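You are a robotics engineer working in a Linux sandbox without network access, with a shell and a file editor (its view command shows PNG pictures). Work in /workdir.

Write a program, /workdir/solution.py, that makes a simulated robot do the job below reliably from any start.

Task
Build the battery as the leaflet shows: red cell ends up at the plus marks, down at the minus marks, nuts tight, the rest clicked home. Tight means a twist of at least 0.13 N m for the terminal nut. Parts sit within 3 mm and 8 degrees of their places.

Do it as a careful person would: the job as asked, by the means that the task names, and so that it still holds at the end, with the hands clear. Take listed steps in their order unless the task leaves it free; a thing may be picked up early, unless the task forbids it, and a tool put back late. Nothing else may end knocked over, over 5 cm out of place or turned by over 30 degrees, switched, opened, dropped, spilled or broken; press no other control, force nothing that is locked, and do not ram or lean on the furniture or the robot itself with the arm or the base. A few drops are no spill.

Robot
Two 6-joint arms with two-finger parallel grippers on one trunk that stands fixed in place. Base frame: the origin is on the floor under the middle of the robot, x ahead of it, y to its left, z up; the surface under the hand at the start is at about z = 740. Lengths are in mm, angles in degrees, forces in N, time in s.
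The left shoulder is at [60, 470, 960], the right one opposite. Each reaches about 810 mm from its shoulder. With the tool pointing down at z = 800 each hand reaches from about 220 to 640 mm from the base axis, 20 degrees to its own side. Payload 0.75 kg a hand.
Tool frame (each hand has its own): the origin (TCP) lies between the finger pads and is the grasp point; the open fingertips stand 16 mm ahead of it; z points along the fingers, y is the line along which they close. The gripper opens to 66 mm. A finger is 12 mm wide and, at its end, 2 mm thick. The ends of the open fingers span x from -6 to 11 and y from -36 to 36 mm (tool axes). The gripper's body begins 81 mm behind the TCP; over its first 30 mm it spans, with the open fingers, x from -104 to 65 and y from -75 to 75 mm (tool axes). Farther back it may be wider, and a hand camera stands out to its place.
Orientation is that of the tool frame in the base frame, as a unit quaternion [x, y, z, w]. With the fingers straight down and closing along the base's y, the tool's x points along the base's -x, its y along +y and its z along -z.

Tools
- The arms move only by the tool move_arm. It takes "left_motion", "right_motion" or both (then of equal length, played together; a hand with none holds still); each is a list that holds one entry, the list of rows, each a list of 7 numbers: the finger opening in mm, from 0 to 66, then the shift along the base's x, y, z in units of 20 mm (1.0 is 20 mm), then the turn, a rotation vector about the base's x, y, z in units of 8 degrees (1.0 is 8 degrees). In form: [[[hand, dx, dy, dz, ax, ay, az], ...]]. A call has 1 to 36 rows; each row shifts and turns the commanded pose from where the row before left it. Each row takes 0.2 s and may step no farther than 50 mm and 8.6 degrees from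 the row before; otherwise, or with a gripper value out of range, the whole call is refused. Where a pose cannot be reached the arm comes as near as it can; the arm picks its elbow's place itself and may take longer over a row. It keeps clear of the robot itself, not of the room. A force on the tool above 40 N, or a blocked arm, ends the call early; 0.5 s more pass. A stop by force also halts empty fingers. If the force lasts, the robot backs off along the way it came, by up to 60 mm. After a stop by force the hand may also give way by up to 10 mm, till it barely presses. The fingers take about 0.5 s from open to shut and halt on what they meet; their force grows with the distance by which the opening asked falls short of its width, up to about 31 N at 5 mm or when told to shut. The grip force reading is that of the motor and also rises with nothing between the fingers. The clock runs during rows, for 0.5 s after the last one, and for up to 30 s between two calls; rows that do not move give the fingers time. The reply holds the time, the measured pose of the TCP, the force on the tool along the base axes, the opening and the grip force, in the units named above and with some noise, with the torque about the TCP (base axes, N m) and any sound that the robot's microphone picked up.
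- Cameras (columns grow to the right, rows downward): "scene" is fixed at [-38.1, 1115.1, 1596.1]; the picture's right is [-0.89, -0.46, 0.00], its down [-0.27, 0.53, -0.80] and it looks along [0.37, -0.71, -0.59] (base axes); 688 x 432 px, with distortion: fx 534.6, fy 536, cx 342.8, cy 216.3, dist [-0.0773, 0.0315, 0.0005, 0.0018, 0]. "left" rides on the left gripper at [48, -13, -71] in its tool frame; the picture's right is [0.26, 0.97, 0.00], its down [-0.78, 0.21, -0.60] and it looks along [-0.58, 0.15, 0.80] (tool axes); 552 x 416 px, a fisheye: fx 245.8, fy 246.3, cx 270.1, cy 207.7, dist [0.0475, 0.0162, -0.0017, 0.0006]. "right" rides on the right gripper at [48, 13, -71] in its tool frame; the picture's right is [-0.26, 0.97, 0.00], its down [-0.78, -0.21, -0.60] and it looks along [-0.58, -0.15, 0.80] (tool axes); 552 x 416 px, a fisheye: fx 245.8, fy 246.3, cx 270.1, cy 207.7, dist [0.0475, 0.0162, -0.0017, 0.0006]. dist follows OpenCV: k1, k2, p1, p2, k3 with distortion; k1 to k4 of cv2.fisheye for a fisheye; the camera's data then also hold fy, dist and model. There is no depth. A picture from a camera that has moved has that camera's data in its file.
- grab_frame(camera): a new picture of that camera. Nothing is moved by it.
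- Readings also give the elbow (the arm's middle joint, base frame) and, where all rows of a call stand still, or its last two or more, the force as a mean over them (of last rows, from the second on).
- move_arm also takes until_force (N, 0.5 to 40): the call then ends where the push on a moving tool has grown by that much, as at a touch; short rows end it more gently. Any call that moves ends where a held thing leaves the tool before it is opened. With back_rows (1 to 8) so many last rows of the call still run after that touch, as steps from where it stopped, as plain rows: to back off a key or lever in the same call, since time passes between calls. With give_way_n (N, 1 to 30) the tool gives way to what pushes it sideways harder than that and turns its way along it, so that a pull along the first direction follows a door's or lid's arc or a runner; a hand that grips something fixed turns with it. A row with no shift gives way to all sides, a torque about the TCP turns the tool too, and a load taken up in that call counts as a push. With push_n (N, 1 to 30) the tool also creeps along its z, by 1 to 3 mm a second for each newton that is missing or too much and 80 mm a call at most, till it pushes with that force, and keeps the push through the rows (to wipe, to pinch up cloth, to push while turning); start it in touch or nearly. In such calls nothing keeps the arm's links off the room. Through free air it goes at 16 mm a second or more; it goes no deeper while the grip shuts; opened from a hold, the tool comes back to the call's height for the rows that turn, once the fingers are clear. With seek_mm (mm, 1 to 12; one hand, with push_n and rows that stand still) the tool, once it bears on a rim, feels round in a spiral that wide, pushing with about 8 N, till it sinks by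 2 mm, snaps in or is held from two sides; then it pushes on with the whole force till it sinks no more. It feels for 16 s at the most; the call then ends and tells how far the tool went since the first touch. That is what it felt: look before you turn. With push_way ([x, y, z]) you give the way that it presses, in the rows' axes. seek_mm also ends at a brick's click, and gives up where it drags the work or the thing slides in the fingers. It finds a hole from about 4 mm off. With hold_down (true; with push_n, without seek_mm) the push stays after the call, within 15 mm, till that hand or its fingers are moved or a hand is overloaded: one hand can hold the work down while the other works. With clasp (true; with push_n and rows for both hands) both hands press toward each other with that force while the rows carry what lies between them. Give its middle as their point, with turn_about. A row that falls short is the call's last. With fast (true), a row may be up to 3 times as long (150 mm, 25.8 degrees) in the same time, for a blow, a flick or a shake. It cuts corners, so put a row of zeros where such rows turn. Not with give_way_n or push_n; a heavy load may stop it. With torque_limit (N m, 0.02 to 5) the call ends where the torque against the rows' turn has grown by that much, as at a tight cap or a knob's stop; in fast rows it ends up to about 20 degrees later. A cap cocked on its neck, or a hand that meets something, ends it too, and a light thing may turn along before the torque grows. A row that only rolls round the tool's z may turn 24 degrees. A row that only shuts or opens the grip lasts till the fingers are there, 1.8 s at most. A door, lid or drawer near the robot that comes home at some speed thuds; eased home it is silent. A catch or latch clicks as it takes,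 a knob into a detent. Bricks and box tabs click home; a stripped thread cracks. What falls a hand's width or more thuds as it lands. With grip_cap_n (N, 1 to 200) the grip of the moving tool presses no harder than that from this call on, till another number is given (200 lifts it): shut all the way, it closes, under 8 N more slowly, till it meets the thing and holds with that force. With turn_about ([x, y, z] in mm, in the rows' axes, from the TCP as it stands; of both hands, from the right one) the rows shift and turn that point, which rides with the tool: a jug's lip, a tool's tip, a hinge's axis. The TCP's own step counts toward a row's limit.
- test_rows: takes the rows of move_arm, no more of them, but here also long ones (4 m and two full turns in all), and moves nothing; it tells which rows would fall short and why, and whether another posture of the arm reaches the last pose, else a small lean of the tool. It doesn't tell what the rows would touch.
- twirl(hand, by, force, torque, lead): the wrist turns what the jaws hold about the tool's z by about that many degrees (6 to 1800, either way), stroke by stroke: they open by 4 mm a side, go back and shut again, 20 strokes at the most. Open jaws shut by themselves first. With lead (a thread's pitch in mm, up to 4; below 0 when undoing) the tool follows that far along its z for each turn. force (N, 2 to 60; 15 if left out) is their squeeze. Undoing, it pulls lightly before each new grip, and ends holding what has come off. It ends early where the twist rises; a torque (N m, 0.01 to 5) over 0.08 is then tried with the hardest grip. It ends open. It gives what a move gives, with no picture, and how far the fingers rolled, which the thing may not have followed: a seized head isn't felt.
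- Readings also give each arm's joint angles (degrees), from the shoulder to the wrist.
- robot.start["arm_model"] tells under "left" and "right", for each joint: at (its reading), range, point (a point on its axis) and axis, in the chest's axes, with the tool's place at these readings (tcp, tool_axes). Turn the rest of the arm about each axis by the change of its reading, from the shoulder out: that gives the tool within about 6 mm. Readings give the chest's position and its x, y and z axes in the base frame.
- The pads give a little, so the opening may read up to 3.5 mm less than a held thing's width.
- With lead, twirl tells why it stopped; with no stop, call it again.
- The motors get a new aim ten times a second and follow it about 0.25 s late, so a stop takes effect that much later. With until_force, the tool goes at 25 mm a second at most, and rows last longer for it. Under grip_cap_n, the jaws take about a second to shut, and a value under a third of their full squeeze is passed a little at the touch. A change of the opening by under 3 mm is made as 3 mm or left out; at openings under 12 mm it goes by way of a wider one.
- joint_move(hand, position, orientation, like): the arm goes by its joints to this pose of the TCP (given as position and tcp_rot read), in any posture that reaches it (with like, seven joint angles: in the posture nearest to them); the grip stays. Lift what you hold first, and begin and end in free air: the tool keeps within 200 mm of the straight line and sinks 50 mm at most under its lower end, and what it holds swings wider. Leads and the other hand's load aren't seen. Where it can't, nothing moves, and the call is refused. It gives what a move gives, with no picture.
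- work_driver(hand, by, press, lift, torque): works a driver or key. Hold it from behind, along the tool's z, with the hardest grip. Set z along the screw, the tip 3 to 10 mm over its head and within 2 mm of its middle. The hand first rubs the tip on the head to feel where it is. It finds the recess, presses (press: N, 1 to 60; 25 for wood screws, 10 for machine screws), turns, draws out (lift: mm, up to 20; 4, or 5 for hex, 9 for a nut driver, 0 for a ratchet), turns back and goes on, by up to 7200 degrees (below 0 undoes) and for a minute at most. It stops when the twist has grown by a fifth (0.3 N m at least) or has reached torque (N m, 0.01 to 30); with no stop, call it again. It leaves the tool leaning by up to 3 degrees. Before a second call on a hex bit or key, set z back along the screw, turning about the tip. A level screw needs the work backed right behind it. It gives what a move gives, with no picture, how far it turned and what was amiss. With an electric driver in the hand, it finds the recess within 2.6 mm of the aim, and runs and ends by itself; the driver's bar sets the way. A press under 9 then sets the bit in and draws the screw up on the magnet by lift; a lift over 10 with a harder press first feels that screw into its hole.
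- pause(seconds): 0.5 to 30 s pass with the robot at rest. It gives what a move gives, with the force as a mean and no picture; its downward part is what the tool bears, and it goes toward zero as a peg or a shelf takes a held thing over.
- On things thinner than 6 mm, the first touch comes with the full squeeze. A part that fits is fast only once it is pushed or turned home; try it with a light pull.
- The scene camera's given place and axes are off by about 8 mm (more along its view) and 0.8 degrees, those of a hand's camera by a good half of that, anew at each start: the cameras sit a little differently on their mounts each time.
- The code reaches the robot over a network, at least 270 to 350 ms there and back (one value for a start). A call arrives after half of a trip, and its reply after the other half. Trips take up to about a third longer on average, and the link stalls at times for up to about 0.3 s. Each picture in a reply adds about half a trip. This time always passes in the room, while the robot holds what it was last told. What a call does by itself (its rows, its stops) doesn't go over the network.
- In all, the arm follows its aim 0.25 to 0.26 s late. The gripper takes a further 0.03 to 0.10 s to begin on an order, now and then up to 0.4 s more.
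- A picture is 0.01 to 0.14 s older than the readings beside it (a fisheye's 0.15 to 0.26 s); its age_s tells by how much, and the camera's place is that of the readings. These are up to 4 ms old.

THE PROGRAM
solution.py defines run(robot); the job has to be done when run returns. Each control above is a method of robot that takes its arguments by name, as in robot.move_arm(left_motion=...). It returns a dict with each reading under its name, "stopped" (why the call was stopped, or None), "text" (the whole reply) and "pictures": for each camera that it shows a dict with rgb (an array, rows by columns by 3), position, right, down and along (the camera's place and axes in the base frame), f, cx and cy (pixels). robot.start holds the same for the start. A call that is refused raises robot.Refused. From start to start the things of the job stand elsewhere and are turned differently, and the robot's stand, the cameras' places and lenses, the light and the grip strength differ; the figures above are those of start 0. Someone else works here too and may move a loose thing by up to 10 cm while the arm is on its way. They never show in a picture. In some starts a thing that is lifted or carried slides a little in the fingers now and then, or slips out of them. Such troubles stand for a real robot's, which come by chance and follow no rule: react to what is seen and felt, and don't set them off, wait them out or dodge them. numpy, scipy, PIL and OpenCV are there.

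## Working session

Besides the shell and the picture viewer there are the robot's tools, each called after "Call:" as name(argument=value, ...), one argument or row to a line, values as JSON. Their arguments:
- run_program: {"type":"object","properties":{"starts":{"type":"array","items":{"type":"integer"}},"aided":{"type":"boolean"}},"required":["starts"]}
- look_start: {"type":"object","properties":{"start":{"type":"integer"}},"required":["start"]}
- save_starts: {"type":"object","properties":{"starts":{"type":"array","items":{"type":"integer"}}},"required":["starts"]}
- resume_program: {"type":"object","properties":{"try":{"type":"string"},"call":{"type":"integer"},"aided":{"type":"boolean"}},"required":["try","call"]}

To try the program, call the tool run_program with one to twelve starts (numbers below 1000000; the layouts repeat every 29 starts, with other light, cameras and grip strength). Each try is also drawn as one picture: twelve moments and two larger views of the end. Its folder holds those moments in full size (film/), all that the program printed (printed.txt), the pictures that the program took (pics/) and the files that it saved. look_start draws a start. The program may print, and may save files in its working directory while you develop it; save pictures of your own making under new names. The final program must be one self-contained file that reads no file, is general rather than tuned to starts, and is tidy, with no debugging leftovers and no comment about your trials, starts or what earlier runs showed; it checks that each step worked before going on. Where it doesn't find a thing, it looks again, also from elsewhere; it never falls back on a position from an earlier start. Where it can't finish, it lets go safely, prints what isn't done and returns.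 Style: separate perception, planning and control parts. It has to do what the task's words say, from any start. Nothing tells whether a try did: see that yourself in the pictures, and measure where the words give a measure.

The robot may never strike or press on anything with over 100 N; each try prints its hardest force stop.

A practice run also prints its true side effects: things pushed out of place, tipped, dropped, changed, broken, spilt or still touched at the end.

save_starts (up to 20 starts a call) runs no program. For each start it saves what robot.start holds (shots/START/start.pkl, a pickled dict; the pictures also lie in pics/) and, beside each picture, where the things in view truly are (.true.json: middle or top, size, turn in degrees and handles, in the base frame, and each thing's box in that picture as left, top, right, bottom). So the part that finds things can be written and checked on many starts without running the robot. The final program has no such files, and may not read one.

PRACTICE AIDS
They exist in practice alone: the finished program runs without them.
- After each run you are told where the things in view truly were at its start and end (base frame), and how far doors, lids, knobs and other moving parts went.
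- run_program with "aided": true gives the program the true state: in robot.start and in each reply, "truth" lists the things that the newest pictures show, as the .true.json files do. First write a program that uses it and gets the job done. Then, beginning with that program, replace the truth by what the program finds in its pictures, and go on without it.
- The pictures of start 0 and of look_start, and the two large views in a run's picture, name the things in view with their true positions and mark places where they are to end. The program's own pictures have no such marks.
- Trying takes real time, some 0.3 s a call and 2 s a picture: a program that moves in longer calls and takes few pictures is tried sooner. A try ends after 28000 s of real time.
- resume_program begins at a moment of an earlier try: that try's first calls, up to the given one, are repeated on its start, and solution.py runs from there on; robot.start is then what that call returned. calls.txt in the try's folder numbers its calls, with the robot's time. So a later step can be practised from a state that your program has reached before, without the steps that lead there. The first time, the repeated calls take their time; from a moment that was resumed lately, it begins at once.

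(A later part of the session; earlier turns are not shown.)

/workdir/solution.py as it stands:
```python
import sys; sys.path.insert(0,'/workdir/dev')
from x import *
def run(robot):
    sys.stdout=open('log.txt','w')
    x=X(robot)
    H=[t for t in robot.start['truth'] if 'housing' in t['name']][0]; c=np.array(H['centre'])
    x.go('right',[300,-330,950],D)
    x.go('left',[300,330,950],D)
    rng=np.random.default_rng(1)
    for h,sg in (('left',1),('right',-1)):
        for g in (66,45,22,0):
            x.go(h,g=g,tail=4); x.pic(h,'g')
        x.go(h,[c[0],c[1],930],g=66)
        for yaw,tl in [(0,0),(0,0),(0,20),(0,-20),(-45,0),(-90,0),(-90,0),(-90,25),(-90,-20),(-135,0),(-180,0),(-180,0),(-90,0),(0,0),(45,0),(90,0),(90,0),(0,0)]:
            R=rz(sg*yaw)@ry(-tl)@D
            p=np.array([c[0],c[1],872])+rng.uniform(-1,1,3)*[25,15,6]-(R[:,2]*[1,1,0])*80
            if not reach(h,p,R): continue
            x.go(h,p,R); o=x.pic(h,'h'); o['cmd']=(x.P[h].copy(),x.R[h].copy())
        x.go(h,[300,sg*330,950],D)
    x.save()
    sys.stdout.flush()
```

```bash
cd /workdir; mkdir -p src; cat > src/10_geometry.py <<'E'
# ======================================================================================
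# GEOMETRY: poses are 4 x 4 matrices, lengths are in mm, angles in degrees
# ======================================================================================

TABLE = 740.0
EX, EY, EZ = np.eye(3)
DOWN = np.diag([-1.0, 1.0, -1.0])
SIDES = ("left", "right")


def norm(v):
    return float(np.linalg.norm(v))


def unit(v):
    v = np.asarray(v, float)
    return v / np.maximum(np.linalg.norm(v, axis=-1, keepdims=True), 1e-12)


def wrap(angle, period=360.0):
    return (angle + period / 2) % period - period / 2


def heading(v):
    return math.degrees(math.atan2(v[1], v[0]))


def bearing(angle):
    return np.array([math.cos(math.radians(angle)), math.sin(math.radians(angle)), 0.0])


def angle_between(a, b):
    return math.degrees(math.acos(np.clip(unit(a) @ unit(b), -1, 1)))


def turn(vector):
    """Rotation matrix of a rotation vector."""
    return cv2.Rodrigues(np.radians(np.asarray(vector, float)))[0]


def turn_vector(rot):
    return Rotation.from_matrix(rot).as_rotvec(degrees=True)


def turn_onto(a, b):
    """The smallest rotation that takes direction a to direction b."""
    axis = np.cross(unit(a), unit(b))
    return turn(unit(axis if norm(axis) > 1e-9 else np.cross(a, [0.3, 0.5, 0.8])) * angle_between(a, b))


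def pose(at=(0, 0, 0), rot=None):
    frame = np.eye(4)
    frame[:3, 3] = at
    if rot is not None:
        frame[:3, :3] = rot
    return frame


def flat_pose(at, yaw):
    return pose(at, turn(EZ * yaw))


def inverse(frame):
    return pose(-frame[:3, :3].T @ frame[:3, 3], frame[:3, :3].T)


def carry(frame, points):
    return np.asarray(points, float) @ frame[:3, :3].T + frame[:3, 3]


def shifted(frame, by):
    return pose(frame[:3, 3] + by, frame[:3, :3])


def turned_about(frame, rot, point):
    return pose(point + rot @ (frame[:3, 3] - point), rot @ frame[:3, :3])


def gap(a, b):
    """Shift and turn, in the outer frame, that take pose a to pose b."""
    return b[:3, 3] - a[:3, 3], turn_vector(b[:3, :3] @ a[:3, :3].T)


def blend(a, b, share):
    shift, spin = gap(a, b)
    return pose(a[:3, 3] + shift * share, turn(spin * share) @ a[:3, :3])


def nudge(step):
    """Small pose from three shifts and three turns."""
    return pose(step[:3], turn(step[3:]))


class Solid:
    """A convex body: the points p with normals @ p <= offsets."""

    def __init__(self, normals, offsets, corners):
        self.normals, self.offsets, self.corners = normals, offsets, corners
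        self.middle = corners.mean(0)
        self.radius = np.linalg.norm(corners - self.middle, axis=1).max()

    @classmethod
    def hull(cls, corners):
        corners = np.asarray(corners, float)
        planes = np.unique(np.round(ConvexHull(corners).equations, 5), axis=0)
        return cls(planes[:, :3], -planes[:, 3], corners)

    @classmethod
    def box(cls, xs, ys, zs):
        return cls.hull(list(itertools.product(xs, ys, zs)))

    @classmethod
    def rod(cls, x, y, radius, zs):
        return cls.hull([bearing(a) * radius + [x, y, z] for a in range(0, 360, 30) for z in zs])

    def moved(self, frame):
        normals = self.normals @ frame[:3, :3].T
        return Solid(normals, self.offsets + normals @ frame[:3, 3], carry(frame, self.corners))

    def distance(self, points):
        """Lower bound of the distance of each point; negative inside."""
        return (points @ self.normals.T - self.offsets).max(-1)

    def hides(self, eye, points, margin):
        """Which points have this body, grown by margin, between them and the eye."""
        room = self.offsets + margin - self.normals @ eye
        rate = (points - eye) @ self.normals.T
        rate = np.where(np.abs(rate) < 1e-9, 1e-9, rate)
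        hit = room / rate
        enter = np.where(rate < 0, hit, 0.0).max(1)
        leave = np.where(rate > 0, hit, 1.0).min(1)
        return enter < np.minimum(leave, 1.0)


def placed(solids, frame):
    return [solid.moved(frame) for solid in solids]


E
cat > src/20_vision.py <<'E'
# ======================================================================================
# PERCEPTION 1: pictures, colours and edge fitting
# ======================================================================================

MAT_COLOUR = np.array([140.0, 180.0, 155.0], np.float32)

# hue from, hue to, least and most saturation, least and most brightness; the mat sets the white point
COLOURS = {
    "red": (-22, 11, 0.42, 1.1, 0.25, 9),
    "orange": (13, 33, 0.42, 1.1, 0.22, 9),
    "amber": (30, 52, 0.55, 1.1, 0.25, 9),
    "yellow": (36, 72, 0.45, 1.1, 0.22, 9),
    "green": (112, 158, 0.42, 1.1, 0.14, 9),
    "teal": (160, 196, 0.42, 1.1, 0.14, 9),
    "blue": (203, 245, 0.45, 1.1, 0.18, 9),
    "mat": (118, 162, 0.13, 0.36, 0.30, 9),
    "dark": (-999, 999, -1, 1.1, -1, 0.30),
}


def ramp(x, edge, width):
    return np.clip((x - edge) / width + 0.5, 0, 1)


def hsv_of(rgb):
    flat = np.ascontiguousarray(rgb, np.float32).reshape(-1, 1, 3) / 255.0
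    hsv = cv2.cvtColor(flat, cv2.COLOR_RGB2HSV).reshape(rgb.shape)
    return np.where(hsv[..., 0] > 300, hsv[..., 0] - 360, hsv[..., 0]), hsv[..., 1], hsv[..., 2]


def likeness(hsv, colour):
    """How much (0 to 1) each pixel looks like the named colour."""
    hue, sat, val = hsv
    if colour == "grey":
        return (1 - ramp(sat, 0.13, 0.08) * ramp(-np.abs(hue - 225), -50, 30)**0
                * (1 - ramp(-np.abs(hue - 225), -45, 30) * ramp(-sat, -0.35, 0.1))) * ramp(val, 0.2, 0.1)
    if colour == "cell":
        return np.maximum(likeness(hsv, "red"), likeness(hsv, "teal"))
    h0, h1, s0, s1, v0, v1 = COLOURS[colour]
    return (ramp(hue, h0, 8) * ramp(-hue, -h1, 8) * ramp(sat, s0, 0.14) * ramp(-sat, -s1, 0.1)
            * ramp(val, v0, 0.1) * ramp(-val, -v1, 0.16))


def mat_colour(rgb):
    """The colour that the green mat has in a raw picture; None if little of it shows."""
    pixels = rgb[::4, ::4].reshape(-1, 3).astype(np.float32) + 1
    logs = np.log(pixels)
    a, b = logs[:, 1] - logs[:, 0], logs[:, 1] - logs[:, 2]
    green = (a + b > 0.17) & (a > 0) & (a < 0.6) & (b > -0.1) & (b < 0.35) & (pixels[:, 1] > 60)
    counts, a_edges, b_edges = np.histogram2d(a[green], b[green], 40, ((0, 0.8), (-0.3, 0.5)))
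    i, j = np.unravel_index(cv2.GaussianBlur(counts, (0, 0), 1.2).argmax(), counts.shape)
    mat = green & (np.abs(a - a_edges[i] - 0.01) < 0.06) & (np.abs(b - b_edges[j] - 0.01) < 0.06)
    return np.median(pixels[mat], 0) if mat.mean() > 0.08 else None


class View:
    """A colour-balanced picture, its lens, the camera's pose and the bodies that block its sight."""

    def __init__(self, picture, eye, mat, blinds=()):
        self.eye, self.blinds = eye, list(blinds)
        self.rgb = cv2.GaussianBlur(picture["rgb"].astype(np.float32) * (MAT_COLOUR / mat), (0, 0), 0.6)
        self.focal = np.array([picture["f"], picture.get("fy", picture["f"])])
        self.centre = np.array([picture["cx"], picture["cy"]])
        self.dist = np.asarray(picture["dist"], float)
        self.fisheye = picture["model"] == "fisheye"
        self.size = np.array(self.rgb.shape[1::-1])

    @functools.cached_property
    def hsv(self):
        return hsv_of(self.rgb)

    def lens(self, p):
        """Pixels of points given in the camera's frame."""
        k = self.dist
        if self.fisheye:
            radial = np.maximum(np.hypot(p[..., 0], p[..., 1]), 1e-9)
            angle = np.arctan2(radial, p[..., 2])
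            a2 = np.minimum(angle * angle, 3.0)
            xy = p[..., :2] * (angle * (1 + a2 * (k[0] + a2 * (k[1] + a2 * (k[2] + a2 * k[3])))) / radial)[..., None]
        else:
            x, y = p[..., 0] / p[..., 2], p[..., 1] / p[..., 2]
            r2 = x * x + y * y
            swell = 1 + r2 * (k[0] + r2 * (k[1] + r2 * k[4]))
            xy = np.stack([x * swell + 2 * k[2] * x * y + k[3] * (r2 + 2 * x * x),
                           y * swell + k[2] * (r2 + 2 * y * y) + 2 * k[3] * x * y], -1)
        return xy * self.focal + self.centre

    def project(self, points):
        return self.lens(carry(inverse(self.eye), points))

    def rays(self, pixels):
        """Unit directions, in the outer frame, of n x 2 pixels."""
        flat = ((np.asarray(pixels, float) - self.centre) / self.focal).reshape(-1, 1, 2)
        undo = cv2.fisheye.undistortPoints if self.fisheye else cv2.undistortPoints
        xy = undo(flat, np.eye(3), self.dist).reshape(-1, 2)
        return unit(np.column_stack([xy, np.ones(len(xy))])) @ self.eye[:3, :3].T

    def on_level(self, pixels, z):
        """Where the rays of these pixels meet the level plane at height z."""
        rays = self.rays(pixels)
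        return self.eye[:3, 3] + rays * ((z - self.eye[2, 3]) / np.minimum(rays[:, 2:], -1e-3))

    def inside(self, pixels, border=4):
        within = ((pixels > border) & (pixels < self.size - 1 - border)).all(-1)
        if self.fisheye:
            within &= np.linalg.norm(pixels - self.size / 2, axis=-1) < 0.505 * self.size[0] - border
        return within

    def sees(self, points, others=(), margin=1.0):
        """Which points lie in the picture with nothing in front of them."""
        seen = self.inside(self.project(points))
        for solid in self.blinds + list(others):
            seen &= ~solid.hides(self.eye[:3, 3], points, margin)
        return seen

    def sample(self, pixels, image=None):
        image = self.rgb if image is None else image
        flat = pixels.reshape(-1, 2).astype(np.float32)
        rows = np.concatenate([flat, np.zeros((-len(flat) % 512, 2), np.float32)]).reshape(-1, 512, 2)
        values = cv2.remap(image, rows, None, cv2.INTER_LINEAR, borderMode=cv2.BORDER_REPLICATE)
        return values.reshape(-1, *image.shape[2:])[:len(flat)].reshape(*pixels.shape[:-1], *image.shape[2:])


class Edges:
    """Points on a body's edges: place, direction along and across (outward), and the kind of contrast.

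    A kind is the colour on the inner side; "hole" is darker inside, "bright" lighter inside.
    """

    def __init__(self, points=None, along=None, across=None, kind="any"):
        self.points = np.zeros((0, 3)) if points is None else np.asarray(points, float)
        self.along = np.broadcast_to(np.zeros(3) if along is None else along, self.points.shape)
        self.across = np.broadcast_to(np.zeros(3) if across is None else across, self.points.shape)
        self.kinds = np.broadcast_to(np.asarray(kind, "U8"), len(self.points))

    def __len__(self):
        return len(self.points)

    def __getitem__(self, keep):
        return Edges(self.points[keep], self.along[keep], self.across[keep], self.kinds[keep])

    def __add__(self, other):
        return Edges(*(np.concatenate([getattr(self, name), getattr(other, name)])
                       for name in ("points", "along", "across", "kinds")))

    def moved(self, frame):
        rot = frame[:3, :3].T
        return Edges(carry(frame, self.points), self.along @ rot, self.across @ rot, self.kinds)

    def unhidden(self, eye, solids, margin=-0.4):
        keep = np.ones(len(self), bool)
        for solid in solids:
            keep &= ~solid.hides(eye, self.points, margin)
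        return self[keep]

    def in_picture(self, view):
        """Pixels and outward pixel normals of edges given in the view's outer frame."""
        pixels = view.project(self.points)
        along = unit(view.project(self.points + 0.1 * self.along) - pixels)
        normals = along[:, ::-1] * [1, -1]
        outward = ((view.project(self.points + 0.1 * self.across) - pixels) * normals).sum(1)
        return pixels, normals * np.where(outward < 0, -1, 1)[:, None]


def line_edges(a, b, across, kind, spacing=2.0):
    a, b = np.asarray(a, float), np.asarray(b, float)
    count = max(2, int(norm(b - a) / spacing))
    shares = (np.arange(count) + 1.0) / (count + 1)
    return Edges(a + shares[:, None] * (b - a), unit(b - a), unit(across), kind)


def ring_edges(centre, radius, kind, count=24, inward=False):
    angles = (np.arange(count) + 0.5) * 2 * np.pi / count
    out = np.column_stack([np.cos(angles), np.sin(angles), np.zeros(count)])
    return Edges(centre + radius * out, np.cross(EZ, out), -out if inward else out, kind)


def frame_edges(xs, ys, z, kind, spacing=2.0):
    """The four sides of a level rectangle."""
    edges = Edges()
    for end, sign in ((0, -1), (1, 1)):
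        edges += line_edges([xs[end], ys[0], z], [xs[end], ys[1], z], sign * EX, kind, spacing)
        edges += line_edges([xs[0], ys[end], z], [xs[1], ys[end], z], sign * EY, kind, spacing)
    return edges


def rod_sides(eye, x, y, radius, zs, kind, spacing=2.0):
    """The two straight outlines of an upright cylinder, as seen from eye."""
    to_eye = np.array([eye[0] - x, eye[1] - y, 0.0])
    edges = Edges()
    if norm(to_eye) > radius * 1.3:
        for sign in (-1, 1):
            out = bearing(heading(to_eye) + sign * math.degrees(math.acos(radius / norm(to_eye))))
            foot = np.array([x, y, 0.0]) + radius * out
            edges += line_edges(foot + zs[0] * EZ, foot + zs[1] * EZ, out, kind, spacing)
    return edges


def rod_rim(eye, centre, radius, up, kind, count=24, near_kind=None):
    """The rim of an upright cylinder's end (up: 1 top, -1 bottom) where it is outline, else as near_kind."""
    ring = ring_edges(np.asarray(centre, float), radius, kind, count)
    facing = (unit(eye - ring.points) * ring.across).sum(1)
    if (eye[2] - centre[2]) * up > 0:
        edges = ring[facing < 0.03]
        if near_kind:
            edges += ring_edges(np.asarray(centre, float), radius, near_kind, count)[facing > 0.12]
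        return edges
    return Edges(ring.points, ring.along, ring.across + up * EZ, kind)[facing > 0.03]


def box_edges(eye, xs, ys, zs, kind, crease=None, spacing=2.0):
    """The outline of a box as seen from eye; with crease, also the edges between two visible faces."""
    limits = np.array([xs, ys, zs], float)
    faces = {(axis, end): (eye[axis] - limits[axis, end]) * (2 * end - 1) for axis in range(3) for end in (0, 1)}
    edges = Edges()
    for first, second in itertools.combinations(faces, 2):
        shown = (faces[first] > 0) + (faces[second] > 0)
        if first[0] == second[0] or not shown or (shown == 2 and not crease):
            continue
        if shown == 2 and min(faces[first], faces[second]) < 0.15 * norm(eye - limits.mean(1)):
            continue
        ends, across = limits.T.copy(), np.zeros(3)
        for axis, end in (first, second):
            ends[:, axis], across[axis] = limits[axis, end], 2 * end - 1
        if shown == 2:
            across[second[0]] = 0
        edges += line_edges(*ends, across, kind if shown == 1 else crease, spacing)
    return edges


def contrast(inner, outer, kinds):
    """How well (0 to 1) the colours on the two sides of each edge suit its kind."""
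    suits = np.ones(inner.shape[:-1], np.float32)
    for kind in np.unique(kinds):
        rows = kinds == kind
        if kind in ("hole", "bright"):
            ratio = np.log((outer[rows].sum(-1) + 20) / (inner[rows].sum(-1) + 20))
            suits[rows] = np.clip(ratio / 0.7 if kind == "hole" else -ratio / 0.2, 0, 1)
        elif kind != "any":
            suits[rows] = np.clip(likeness(hsv_of(inner[rows]), kind) - likeness(hsv_of(outer[rows]), kind), 0, 1)
    return suits


def search_edges(view, pixels, normals, kinds, reach):
    """Along each normal, the offset in pixels of the best suited edge, and how sure it is (0 to 1)."""
    offsets = np.arange(-2 * reach - 4, 2 * reach + 4.5) / 2
    line = pixels[:, None] + offsets[None, :, None] * normals[:, None]
    sideways = (normals[:, ::-1] * [1, -1])[:, None]
    profile = sum(view.sample(line + step * sideways) for step in (-1.2, 0, 1.2)) / 3
    slope = np.linalg.norm(profile[:, 5:-3] - profile[:, 3:-5], axis=-1)
    offsets = offsets[4:-4]
    sure = contrast(profile[:, :-8], profile[:, 8:], kinds) * slope / (slope + 8)
    peak = np.zeros_like(sure, bool)
    peak[:, 1:-1] = (slope[:, 1:-1] >= slope[:, :-2]) & (slope[:, 1:-1] > slope[:, 2:])
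    merit = sure * peak * np.sqrt(slope) * np.exp(-0.5 * (offsets / (0.8 * reach + 0.5))**2)
    best = np.clip(merit.argmax(1), 1, len(offsets) - 2)
    rows = np.arange(len(best))
    before, at, after = (slope[rows, best + k] for k in (-1, 0, 1))
    fine = np.clip(0.5 * (before - after) / np.minimum(before - 2 * at + after, -1e-6), -0.5, 0.5)
    return offsets[best] + 0.5 * fine, (sure * peak)[rows, best]


E
cat > src/00_head.py <<'E'
"""Builds the long-range battery of the leaflet with two arms, guided by the hand cameras."""

import functools
import itertools
import math

import cv2
import numpy as np
from scipy.spatial import ConvexHull
from scipy.spatial.transform import Rotation

E
cat > dev/lib.py <<'E'
"""all of src/ in one namespace, for development"""
import glob as _g, pickle, json, time, sys
for _f in sorted(_g.glob('/workdir/src/*.py')):
    exec(compile(open(_f).read(),_f,'exec'))
np.set_printoptions(precision=2,suppress=True,linewidth=170)
def read_pose(o,h): return pose(o[h+'_position'],Rotation.from_quat(o[h+'_tcp_rot']).as_matrix())
def pic_pose(p):
    u,_,v=np.linalg.svd(np.column_stack([p['right'],p['down'],p['along']])); return pose(p['position'],u@v)
def draw(view,sets,scale=2,crop=None,gamma=.8):
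    im=(255*np.clip(view.rgb/255,0,1)**gamma).astype(np.uint8)
    im=cv2.resize(im,None,fx=scale,fy=scale,interpolation=cv2.INTER_CUBIC)
    for uv,col in sets:
        for u in uv:
            if np.isfinite(u).all() and abs(u).max()<5000: cv2.circle(im,tuple(int(round(x)) for x in ((u+.5)*scale-.5)*8),9,col,-1,cv2.LINE_AA,3)
    if crop is not None:
        x0,y0,x1,y1=[int(c*scale) for c in crop]; im=im[max(y0,0):y1,max(x0,0):x1]
    return im
def sheet(ims,cols=2,out='/workdir/tmp/a.png'):
    h=max(i.shape[0] for i in ims); w=max(i.shape[1] for i in ims)
    W=np.zeros((h*((len(ims)+cols-1)//cols),w*min(cols,len(ims)),3),np.uint8)
    for k,i in enumerate(ims): W[k//cols*h:k//cols*h+i.shape[0],k%cols*w:k%cols*w+i.shape[1]]=i
    cv2.imwrite(out,W[...,::-1])
E
cat > tmp/f2.py <<'E'
import sys; sys.path.insert(0,'/workdir/dev')
from lib import *
from scipy.optimize import least_squares
from scipy.sparse import lil_matrix
def nominal(h):
    s=1 if h=='left' else -1
    A=np.array([[s*.2565,.9665,0],[-.776,s*.206,-.596],[-.576,s*.153,.803]]).T
    u,_,v=np.linalg.svd(A); return pose([48,-13*s,-71],u@v)
groups=[]
for run in ['006_start0','007_start19','007_start48','007_start77','007_start15']:
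    L=pickle.load(open(f'/workdir/runs/{run}/log.pkl','rb'))
    for h in SIDES:
        groups.append((h,[(o['pictures'][h],o[h+'_grip_width']) for t,c,o in L if t=='g' and c==h and o[h+'_grip_width']>15]))
    del L
for s in range(1,29):
    if s in (15,19): continue
    d=pickle.load(open(f'/workdir/shots/{s}/start.pkl','rb'))
    for h in SIDES: groups.append((h,[(d['pictures'][h],d[h+'_grip_width'])]))
# params: tip x lo, hi, tip z ; lower edge x at z=-45; upper outer: tip (x,u), far (x,u) at z=-30 ; lower edge u
M0=np.array([-5,5,16,-18,5,2,19,16.,0,0,0])
def finger(M,w):
    E=Edges()
    for s in (-1,1):
        y=lambda u:s*(w/2+u)
        E+=Edges(np.linspace([M[0],y(M[8]),M[2]],[M[3],y(M[9]),-45],22)[1:-1],unit([M[3]-M[0],0,-61]),unit([-1,-s*.5,0]),'dark')
        E+=Edges(np.linspace([M[0],y(M[10]),M[2]],[M[1],y(M[10]),M[2]],9)[2:-2],EX,unit([0,-s*.5,1]),'dark')
        a,b=np.array([M[4],y(M[5]),M[2]]),np.array([M[6],y(M[7]),-25])
        E+=Edges(np.linspace(a,b,20)[1:-1],unit(b-a),unit([1,s*.3,.3]),'dark')
    return E
cams=[];views=[]
for h,ps in groups:
    vs=[(View(p,nominal(h),mat_colour(p['rgb'])),w) for p,w in ps]
    for v,w in vs: v.dark=cv2.GaussianBlur(likeness(v.hsv,'dark').astype(np.float32),(0,0),1.5); del v.hsv
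    G=np.array(list(itertools.product(*[np.arange(-12,12.1,1.5)]*3))); sc=0
    for v,w in vs:
        E=finger(M0,w)[::2]; uv,n=E.in_picture(v)
        U=v.project(E.points[None]-G[:,None])
        sc=sc+(v.sample(U-4*n,v.dark)-v.sample(U+4*n,v.dark)).mean(1)
        del v.dark
    cams.append(np.r_[G[sc.argmax()],0,0,0]); views.append(vs)
cams=np.array(cams); M=M0.copy()
def eye(h,c): N=nominal(h); return pose(N[:3,3]+c[:3],turn(c[3:])@N[:3,:3])
for reach in (10,6,4,3,2):
    obs=[]
    for gi,((h,ps),vs) in enumerate(zip(groups,views)):
        for v,w in vs:
            v.eye=eye(h,cams[gi]); E=finger(M,w); uv,n=E.in_picture(v)
            d,s=search_edges(v,uv,n,E.kinds,reach); obs.append((gi,v,w,uv+d[:,None]*n,n,s*(s>.4)))
    def res(x):
        M=x[:11]; C=x[11:].reshape(-1,6); r=[]; F={}
        for gi,v,w,m,n,s in obs:
            if w not in F: F[w]=finger(M,w).points
            v.eye=eye(groups[gi][0],C[gi]); r.append(((v.project(F[w])-m)*n).sum(1)*s)
        return np.concatenate(r+[(C/[4,4,4,.4,.4,.4]).ravel()*.5,(M-M0)*.02,[M[2]*3-48,M[8]*3,M[10]*3,(M[0]+M[1])*3]])
    x0=np.r_[M,cams.ravel()]; S=lil_matrix((len(res(x0)),len(x0))); S[:,:11]=1; k=0
    for gi,v,w,m,n,s in obs: S[k:k+len(s),11+6*gi:17+6*gi]=1; k+=len(s)
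    for j in range(cams.size): S[k+j,11+j]=1
    o=least_squares(res,x0,jac_sparsity=S,loss='soft_l1',f_scale=.5,max_nfev=25,x_scale='jac',tr_options=dict(atol=1e-9,btol=1e-9))
    M=o.x[:11]; cams=o.x[11:].reshape(-1,6); print(reach,M,np.sqrt(np.mean(o.fun[:k]**2)),np.median(np.abs(o.fun[:k])))
print(cams[:10]); print(cams[::2].mean(0),cams[1::2].mean(0),cams.std(0))
R=o.fun[:k].reshape(len(obs),-1); print(np.median(R,0))
ims=[]
for i in (0,3,4,9):
    gi,v,w,m,n,s=obs[i]; v.eye=eye(groups[gi][0],cams[gi]); ims.append(draw(v,[(v.project(finger(M,w).points),(255,0,255))],1.5))
sheet(ims)
pickle.dump([eye(groups[i][0],cams[i]) for i in range(10)],open('/workdir/tmp/mounts.pkl','wb'))
E
time python3 tmp/f2.py
```

```text
Traceback (most recent call last):
  File "/workdir/tmp/f2.py", line 13, in <module>
    groups.append((h,[(o['pictures'][h],o[h+'_grip_width']) for t,c,o in L if t=='g' and c==h and o[h+'_grip_width']>15]))
                                                                                                  ~^^^^^^^^^^^^^^^^^
KeyError: 'left_grip_width'

real	0m0.667s
user	0m0.541s
sys	0m0.138s
```

View /workdir/tmp/a.png

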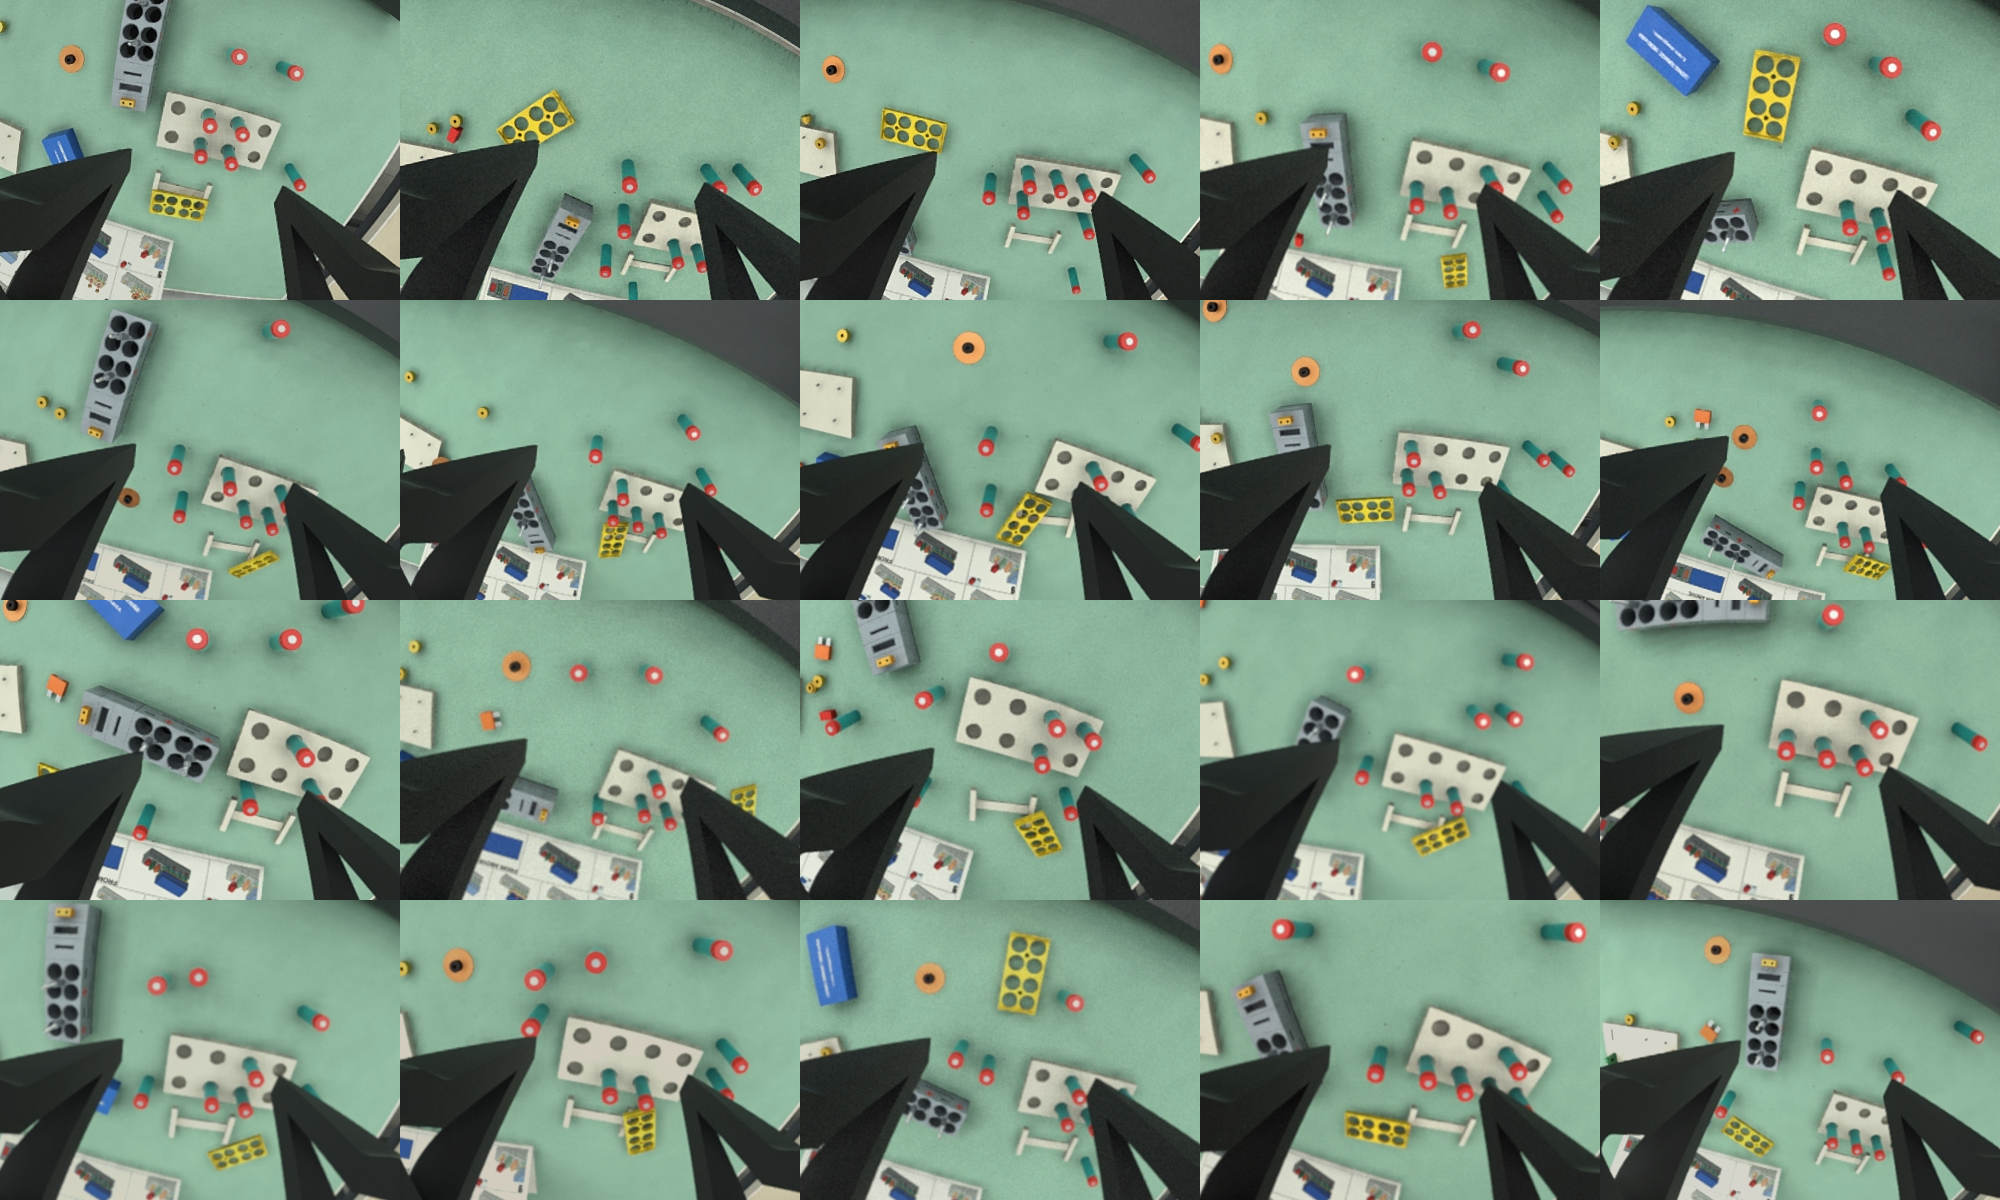

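```bash
cd /workdir; python3 - <<'E'
import sys; sys.path.insert(0,'/workdir/dev')
from lib import *
L=pickle.load(open('/workdir/runs/007_start19/log.pkl','rb'))
print({k:(v if k not in('pictures','truth','cmd') else 0) for k,v in L[0][2].items()})
for h in SIDES:
    A=[]
    for s in range(29):
        d=pickle.load(open(f'/workdir/shots/{s}/start.pkl','rb'))
        m=d['arm_model'][h]; T=pose(np.array(m['tcp'])+[0,0,960],np.array(m['tool_axes']).T)
        A.append(inverse(T)@pic_pose(d['pictures'][h]))
    A=np.array(A); np.set_printoptions(precision=4); print(A.mean(0),A.std(0)[:3,3])
E
python3 - <<'E'
import re
s=open('/workdir/tmp/f2.py').read()
s=s.replace("groups.append((h,[(o['pictures'][h],o[h+'_grip_width']) for t,c,o in L if t=='g' and c==h and o[h+'_grip_width']>15]))","groups.append((h,list(zip([o['pictures'][h] for t,c,o in L if t=='g' and c==h],(65.9,49.9,34.9,19.9) if run[2]=='6' else (65.9,44.9,21.9)))))")
open('/workdir/tmp/f2.py','w').write(s)
E
time python3 tmp/f2.py
```

```text
{'stopped': None, 'text': 'taken', 'taken': '', 'truth': 0, 'pictures': 0}
[[  0.2559  -0.7757  -0.5769  47.9762]
 [  0.9667   0.2053   0.1528 -12.8176]
 [ -0.0001  -0.5968   0.8024 -70.6249]
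 [  0.       0.       0.       1.    ]] [0.5295 0.5425 0.1359]
[[ -0.2561  -0.7756  -0.5769  48.0871]
 [  0.9666  -0.2057  -0.1527  12.7618]
 [ -0.0002  -0.5968   0.8024 -71.1374]
 [  0.       0.       0.       1.    ]] [0.4063 0.381  0.1193]
10 [ -4.39   4.49  16.27 -26.65   5.53   2.54  13.38  21.89   0.39   6.56   0.24] 0.48859028097402096 0.09515335895923024
6 [ -1.59   1.6   15.98 -23.82   8.17   2.18  16.41  19.79   0.1    6.27   0.07] 0.2747095875621592 0.06844231216595076
4 [ -1.19   1.19  15.98 -23.42   8.58   2.24  16.79  19.93   0.05   6.22   0.03] 0.18050769062349986 0.06248914455739566
3 [ -1.14   1.14  15.98 -23.35   8.62   2.25  16.83  19.94   0.05   6.22   0.03] 0.14665320128484516 0.05679728608890697
2 [ -1.15   1.15  15.98 -23.38   8.62   2.25  16.82  19.96   0.04   6.22   0.03] 0.1277272977556416 0.05614916778603997
[[ 5.58  0.38 -3.95 -0.19  0.01 -0.5 ]
 [ 4.61 -1.27  0.24  0.67  0.23  0.34]
 [ 1.49 -1.85 -4.87  0.13  0.05 -0.15]
 [ 4.23  0.23 -3.17  0.17  0.04  0.29]
 [ 0.74 -1.95  7.59 -0.15  0.15  0.49]
 [-7.78 -2.03  1.85 -0.22 -0.04  0.38]
 [-3.47 -4.43  9.29 -0.31  0.03  0.39]
 [ 2.02 -3.28 -5.15 -0.33 -0.1  -0.41]
 [ 1.28  4.7  -2.97 -0.29  0.04  0.23]
 [-1.55 -2.57 -5.98 -0.06 -0.5  -0.54]]
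[ 0.66 -0.33  0.86 -0.17  0.03 -0.02] [-0.97 -0.16  0.02  0.04 -0.02  0.12] [3.38 2.54 4.34 0.28 0.23 0.33]
[ 0.    0.    0.    0.03  0.01  0.    0.01 -0.02 -0.01 -0.01  0.01  0.01 -0.01  0.    0.    0.01  0.    0.    0.    0.    0.03  0.   -0.01 -0.02 -0.03  0.01  0.02  0.02
  0.01  0.    0.01 -0.01  0.02 -0.01  0.01  0.    0.    0.    0.   -0.01  0.   -0.01  0.    0.01  0.   -0.    0.02 -0.01 -0.   -0.    0.   -0.   -0.01  0.01 -0.    0.01
 -0.   -0.    0.    0.01  0.    0.02  0.03  0.04  0.01  0.   -0.01 -0.02  0.04  0.01  0.01  0.   -0.02 -0.02 -0.    0.    0.   -0.01 -0.    0.01  0.01  0.   -0.01 -0.
  0.    0.  ]
real	0m11.427s
user	0m10.445s
sys	0m0.595s
```

```bash
cd /workdir
cat > tmp/h2.py <<'E'
import sys; sys.path.insert(0,'/workdir/dev')
from lib import *
from scipy.optimize import least_squares
from scipy.sparse import lil_matrix
def nominal(h):
    s=1 if h=='left' else -1
    A=np.array([[.256*s,-.7757,-.5769],[.9667,.2055*s,.1528*s],[0,-.5968,.8024]])
    u,_,v=np.linalg.svd(A); return pose([48,-12.8*s,-70.9],u@v)
mounts=pickle.load(open('/workdir/tmp/mounts.pkl','rb'))
def fingers(w):
    out=[]
    for s in (-1,1):
        P=[(-1.2,0,16),(8.6,0,16),(-1.2,2.3,16),(8.6,2.3,16),(-26,6.5,-52),(17,4,-25),(17,20,-25),(-18,20,-25),(-26,28,-52)]
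        Q=[(17,4,-25),(17,20,-25),(26,5,-42),(26,27,-42),(26,7,-55),(26,28,-55),(-26,6.5,-52),(-26,28,-52),(-20,8,-81),(20,8,-81),(-20,32,-81),(20,32,-81)]
        out+=[Solid.hull([(x,s*(w/2+u),z) for x,u,z in A]) for A in (P,Q)]
    return out
names='x0 x1 x2 x3 hy r top fx fhx fhy bx bhx bhy sx shx shy sz stz str postr'.split()
M0=np.array([-74.5,-48.5,-20,6,13,10.8,40,38,1.8,13.3,58.3,4.5,16.5,80,5,11,50,92,2.5,3.5])
def model(M,eye):
    m=dict(zip(names,M)); top=m['top']; E=Edges(); tags=[]
    def add(e,t):
        nonlocal E
        E+=e; tags.extend([t]*len(e))
    for x in M[:4]:
        for s in (-1,1): add(ring_edges(np.array([x,s*m['hy'],top-.8]),m['r'],'hole',20),'hole')
    def fr(xs,ys,z,kind,n):
        e=Edges()
        for end,sg in ((0,-1),(1,1)):
            e+=Edges(np.linspace([xs[end],ys[0],z],[xs[end],ys[1],z],n[1]+2)[1:-1],EY,sg*EX,kind)
            e+=Edges(np.linspace([xs[0],ys[end],z],[xs[1],ys[end],z],n[0]+2)[1:-1],EX,sg*EY,kind)
        return e
    e=fr((-91,91),(-27.5,27.5),top,'any',(30,10)); add(e,'outline')
    add(fr((m['fx']-m['fhx'],m['fx']+m['fhx']),(-m['fhy'],m['fhy']),top-.8,'hole',(1,10)),'fuse')
    add(fr((m['bx']-m['bhx'],m['bx']+m['bhx']),(-m['bhy'],m['bhy']),top-.8,'hole',(3,10)),'board')
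    e=fr((m['sx']-m['shx'],m['sx']+m['shx']),(-m['shy'],m['shy']),m['sz'],'any',(3,8)); add(e,'sock')
    for x,y in itertools.product((-91,91),(-27.5,27.5)):
        add(Edges(np.linspace([x,y,5],[x,y,top-3],8),EZ,unit([x/91,y/27.5,0]),'any'),'vert')
    return E,np.array(tags)
obs=[];data=[]
for ri,(run,c,yaw) in enumerate([('006_start0',(363,224),1),('007_start19',(320,21),-171),('007_start48',(320,21),-171),('007_start77',(320,21),-171),('007_start15',(358,31),178)]):
    L=pickle.load(open(f'/workdir/runs/{run}/log.pkl','rb')); H=flat_pose([*c,740],yaw)
    for t,h,o in L:
        if t!='h': continue
        p=o['pictures'][h]; tool=pic_pose(p)@inverse(nominal(h)); mt=mounts[2*ri+SIDES.index(h)]
        v=View(p,inverse(H)@tool@mt,mat_colour(p['rgb']))
        v.rgb=v.rgb.astype(np.float32)
        data.append(dict(run=run,h=h,tool=tool,mt=mt,H=H,v=v,cmd=o.get('cmd')))
    del L
SOL=[Solid.box((-91,91),(-27.5,27.5),(0,39)),Solid.box((75,85),(-11,11),(40,50)),Solid.rod(-61.5,0,4.5,(40,92)),Solid.rod(-7,0,4.5,(40,92))]
for d in data:
    v=d['v']; v.blinds=placed(fingers(66),v.eye@inverse(d['mt']))
    E,t=model(M0,v.eye[:3,3]); E=E[(t=='hole')|(t=='board')|(t=='fuse')][::2]
    lum=cv2.GaussianBlur(np.log(v.rgb.sum(-1)+30),(0,0),1.2)
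    E=E[v.sees(E.points)]; uv,n=E.in_picture(v)
    best=(-1,0)
    for ya in (-6,-3,0,3,6):
        G=np.array(list(itertools.product(np.arange(-20,21,1.5),np.arange(-20,21,1.5),(-8,-4,0,4,8))))
        U=v.project((E.points@turn(EZ*ya).T)[None]+G[:,None])
        sc=np.clip(v.sample(U+2.5*n,lum)-v.sample(U-2.5*n,lum),-.7,.7).mean(1)
        if sc.max()>best[0]: best=(sc.max(),flat_pose(G[sc.argmax()],ya))
    v.eye=inverse(best[1])@v.eye
M=M0.copy()
for reach in (6,4,3,2,2):
    obs=[]
    for d in data:
        v=d['v']; v.blinds=placed(fingers(66),v.eye@inverse(d['mt']))
        E,t=model(M,v.eye[:3,3]); k=v.sees(E.points,margin=1.5)
        for s in SOL: k&=~s.hides(v.eye[:3,3],E.points,-.5)
        uv,n=E[k].in_picture(v); o,s=search_edges(v,uv,n,E[k].kinds,reach)
        obs.append((v,v.eye.copy(),k,uv+o[:,None]*n,n,s*(s>.3),t[k]))
    nm=len(M)
    def res(x):
        P=model(x[:nm],0)[0].points; C=x[nm:].reshape(-1,6); r=[]
        for (v,e,k,m,n,s,t),c in zip(obs,C):
            v.eye=nudge(c)@e; r.append(((v.project(P[k])-m)*n).sum(1)*s)
        return np.concatenate(r+[(x[:nm]-M0)*.05,[(x[6]-40)*30]])
    x0=np.r_[M,np.zeros(6*len(obs))]; S=lil_matrix((len(res(x0)),len(x0))); S[:,:nm]=1; k=0
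    for i,ob in enumerate(obs): S[k:k+len(ob[5]),nm+6*i:nm+6+6*i]=1; k+=len(ob[5])
    o=least_squares(res,x0,jac_sparsity=S,loss='cauchy',f_scale=.6 if reach>2 else .4,max_nfev=12,x_scale='jac',tr_options=dict(atol=1e-8,btol=1e-8))
    res(o.x); M=o.x[:nm]; print(reach,dict(zip(names,np.round(M,2).tolist())),np.median(np.abs(o.fun[:k])),flush=True)
T=np.concatenate([ob[6] for ob in obs]); W=np.concatenate([ob[5] for ob in obs])
for t in np.unique(T): r=o.fun[:k][(T==t)&(W>0)]; print(t,len(r),np.median(r),np.median(np.abs(r)))
pickle.dump([dict(run=d['run'],h=d['h'],tool=d['tool'],true=d['H']@d['v'].eye@inverse(d['mt']),eye=d['v'].eye,cmd=d['cmd']) for d in data],open('/workdir/tmp/hposes.pkl','wb'))
sheet([draw(obs[i][0],[(obs[i][0].project(model(M,0)[0].points[obs[i][2]]),(255,0,255))],2.2,(60,0,470,300)) for i in (1,8,11,45)])
E
time python3 tmp/h2.py
```

```text
6 {'x0': -74.76, 'x1': -48.71, 'x2': -19.9, 'x3': 5.76, 'hy': 12.85, 'r': 10.97, 'top': 39.79, 'fx': 37.91, 'fhx': 1.62, 'fhy': 12.98, 'bx': 58.52, 'bhx': 4.3, 'bhy': 16.36, 'sx': 79.73, 'shx': 4.35, 'shy': 10.06, 'sz': 50.46, 'stz': 92.0, 'str': 2.5, 'postr': 3.5} 0.2549894644041664
4 {'x0': -74.77, 'x1': -48.8, 'x2': -20.02, 'x3': 5.64, 'hy': 12.86, 'r': 10.99, 'top': 39.7, 'fx': 37.84, 'fhx': 1.62, 'fhy': 12.94, 'bx': 58.52, 'bhx': 4.31, 'bhy': 16.38, 'sx': 79.64, 'shx': 4.38, 'shy': 9.9, 'sz': 50.68, 'stz': 92.0, 'str': 2.5, 'postr': 3.5} 0.20468264987067308
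3 {'x0': -74.77, 'x1': -48.85, 'x2': -20.1, 'x3': 5.57, 'hy': 12.86, 'r': 10.99, 'top': 39.66, 'fx': 37.79, 'fhx': 1.62, 'fhy': 12.95, 'bx': 58.51, 'bhx': 4.32, 'bhy': 16.4, 'sx': 79.62, 'shx': 4.39, 'shy': 9.93, 'sz': 50.84, 'stz': 92.0, 'str': 2.5, 'postr': 3.5} 0.18405188977085948
2 {'x0': -74.76, 'x1': -48.89, 'x2': -20.17, 'x3': 5.48, 'hy': 12.85, 'r': 10.98, 'top': 39.63, 'fx': 37.72, 'fhx': 1.61, 'fhy': 12.95, 'bx': 58.48, 'bhx': 4.33, 'bhy': 16.41, 'sx': 79.57, 'shx': 4.4, 'shy': 9.94, 'sz': 50.86, 'stz': 92.0, 'str': 2.5, 'postr': 3.5} 0.1660712922387398
2 {'x0': -74.74, 'x1': -48.9, 'x2': -20.22, 'x3': 5.42, 'hy': 12.84, 'r': 10.97, 'top': 39.65, 'fx': 37.67, 'fhx': 1.61, 'fhy': 12.94, 'bx': 58.45, 'bhx': 4.33, 'bhy': 16.41, 'sx': 79.55, 'shx': 4.41, 'shy': 9.95, 'sz': 50.92, 'stz': 92.0, 'str': 2.5, 'postr': 3.5} 0.15716356002798643
board 3726 0.0001789868210614053 0.137504709638162
fuse 3251 -0.00659308995658708 0.1534596015972663
hole 19879 0.000942233877257135 0.15775616279508628
outline 9825 0.00150036570278051 0.17297465991000002
sock 2696 -0.0032160102824585327 0.1345116158622267
vert 1187 0.13807084887599244 0.309909884638888
real	0m43.148s
user	0m48.773s
sys	0m1.131s
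```

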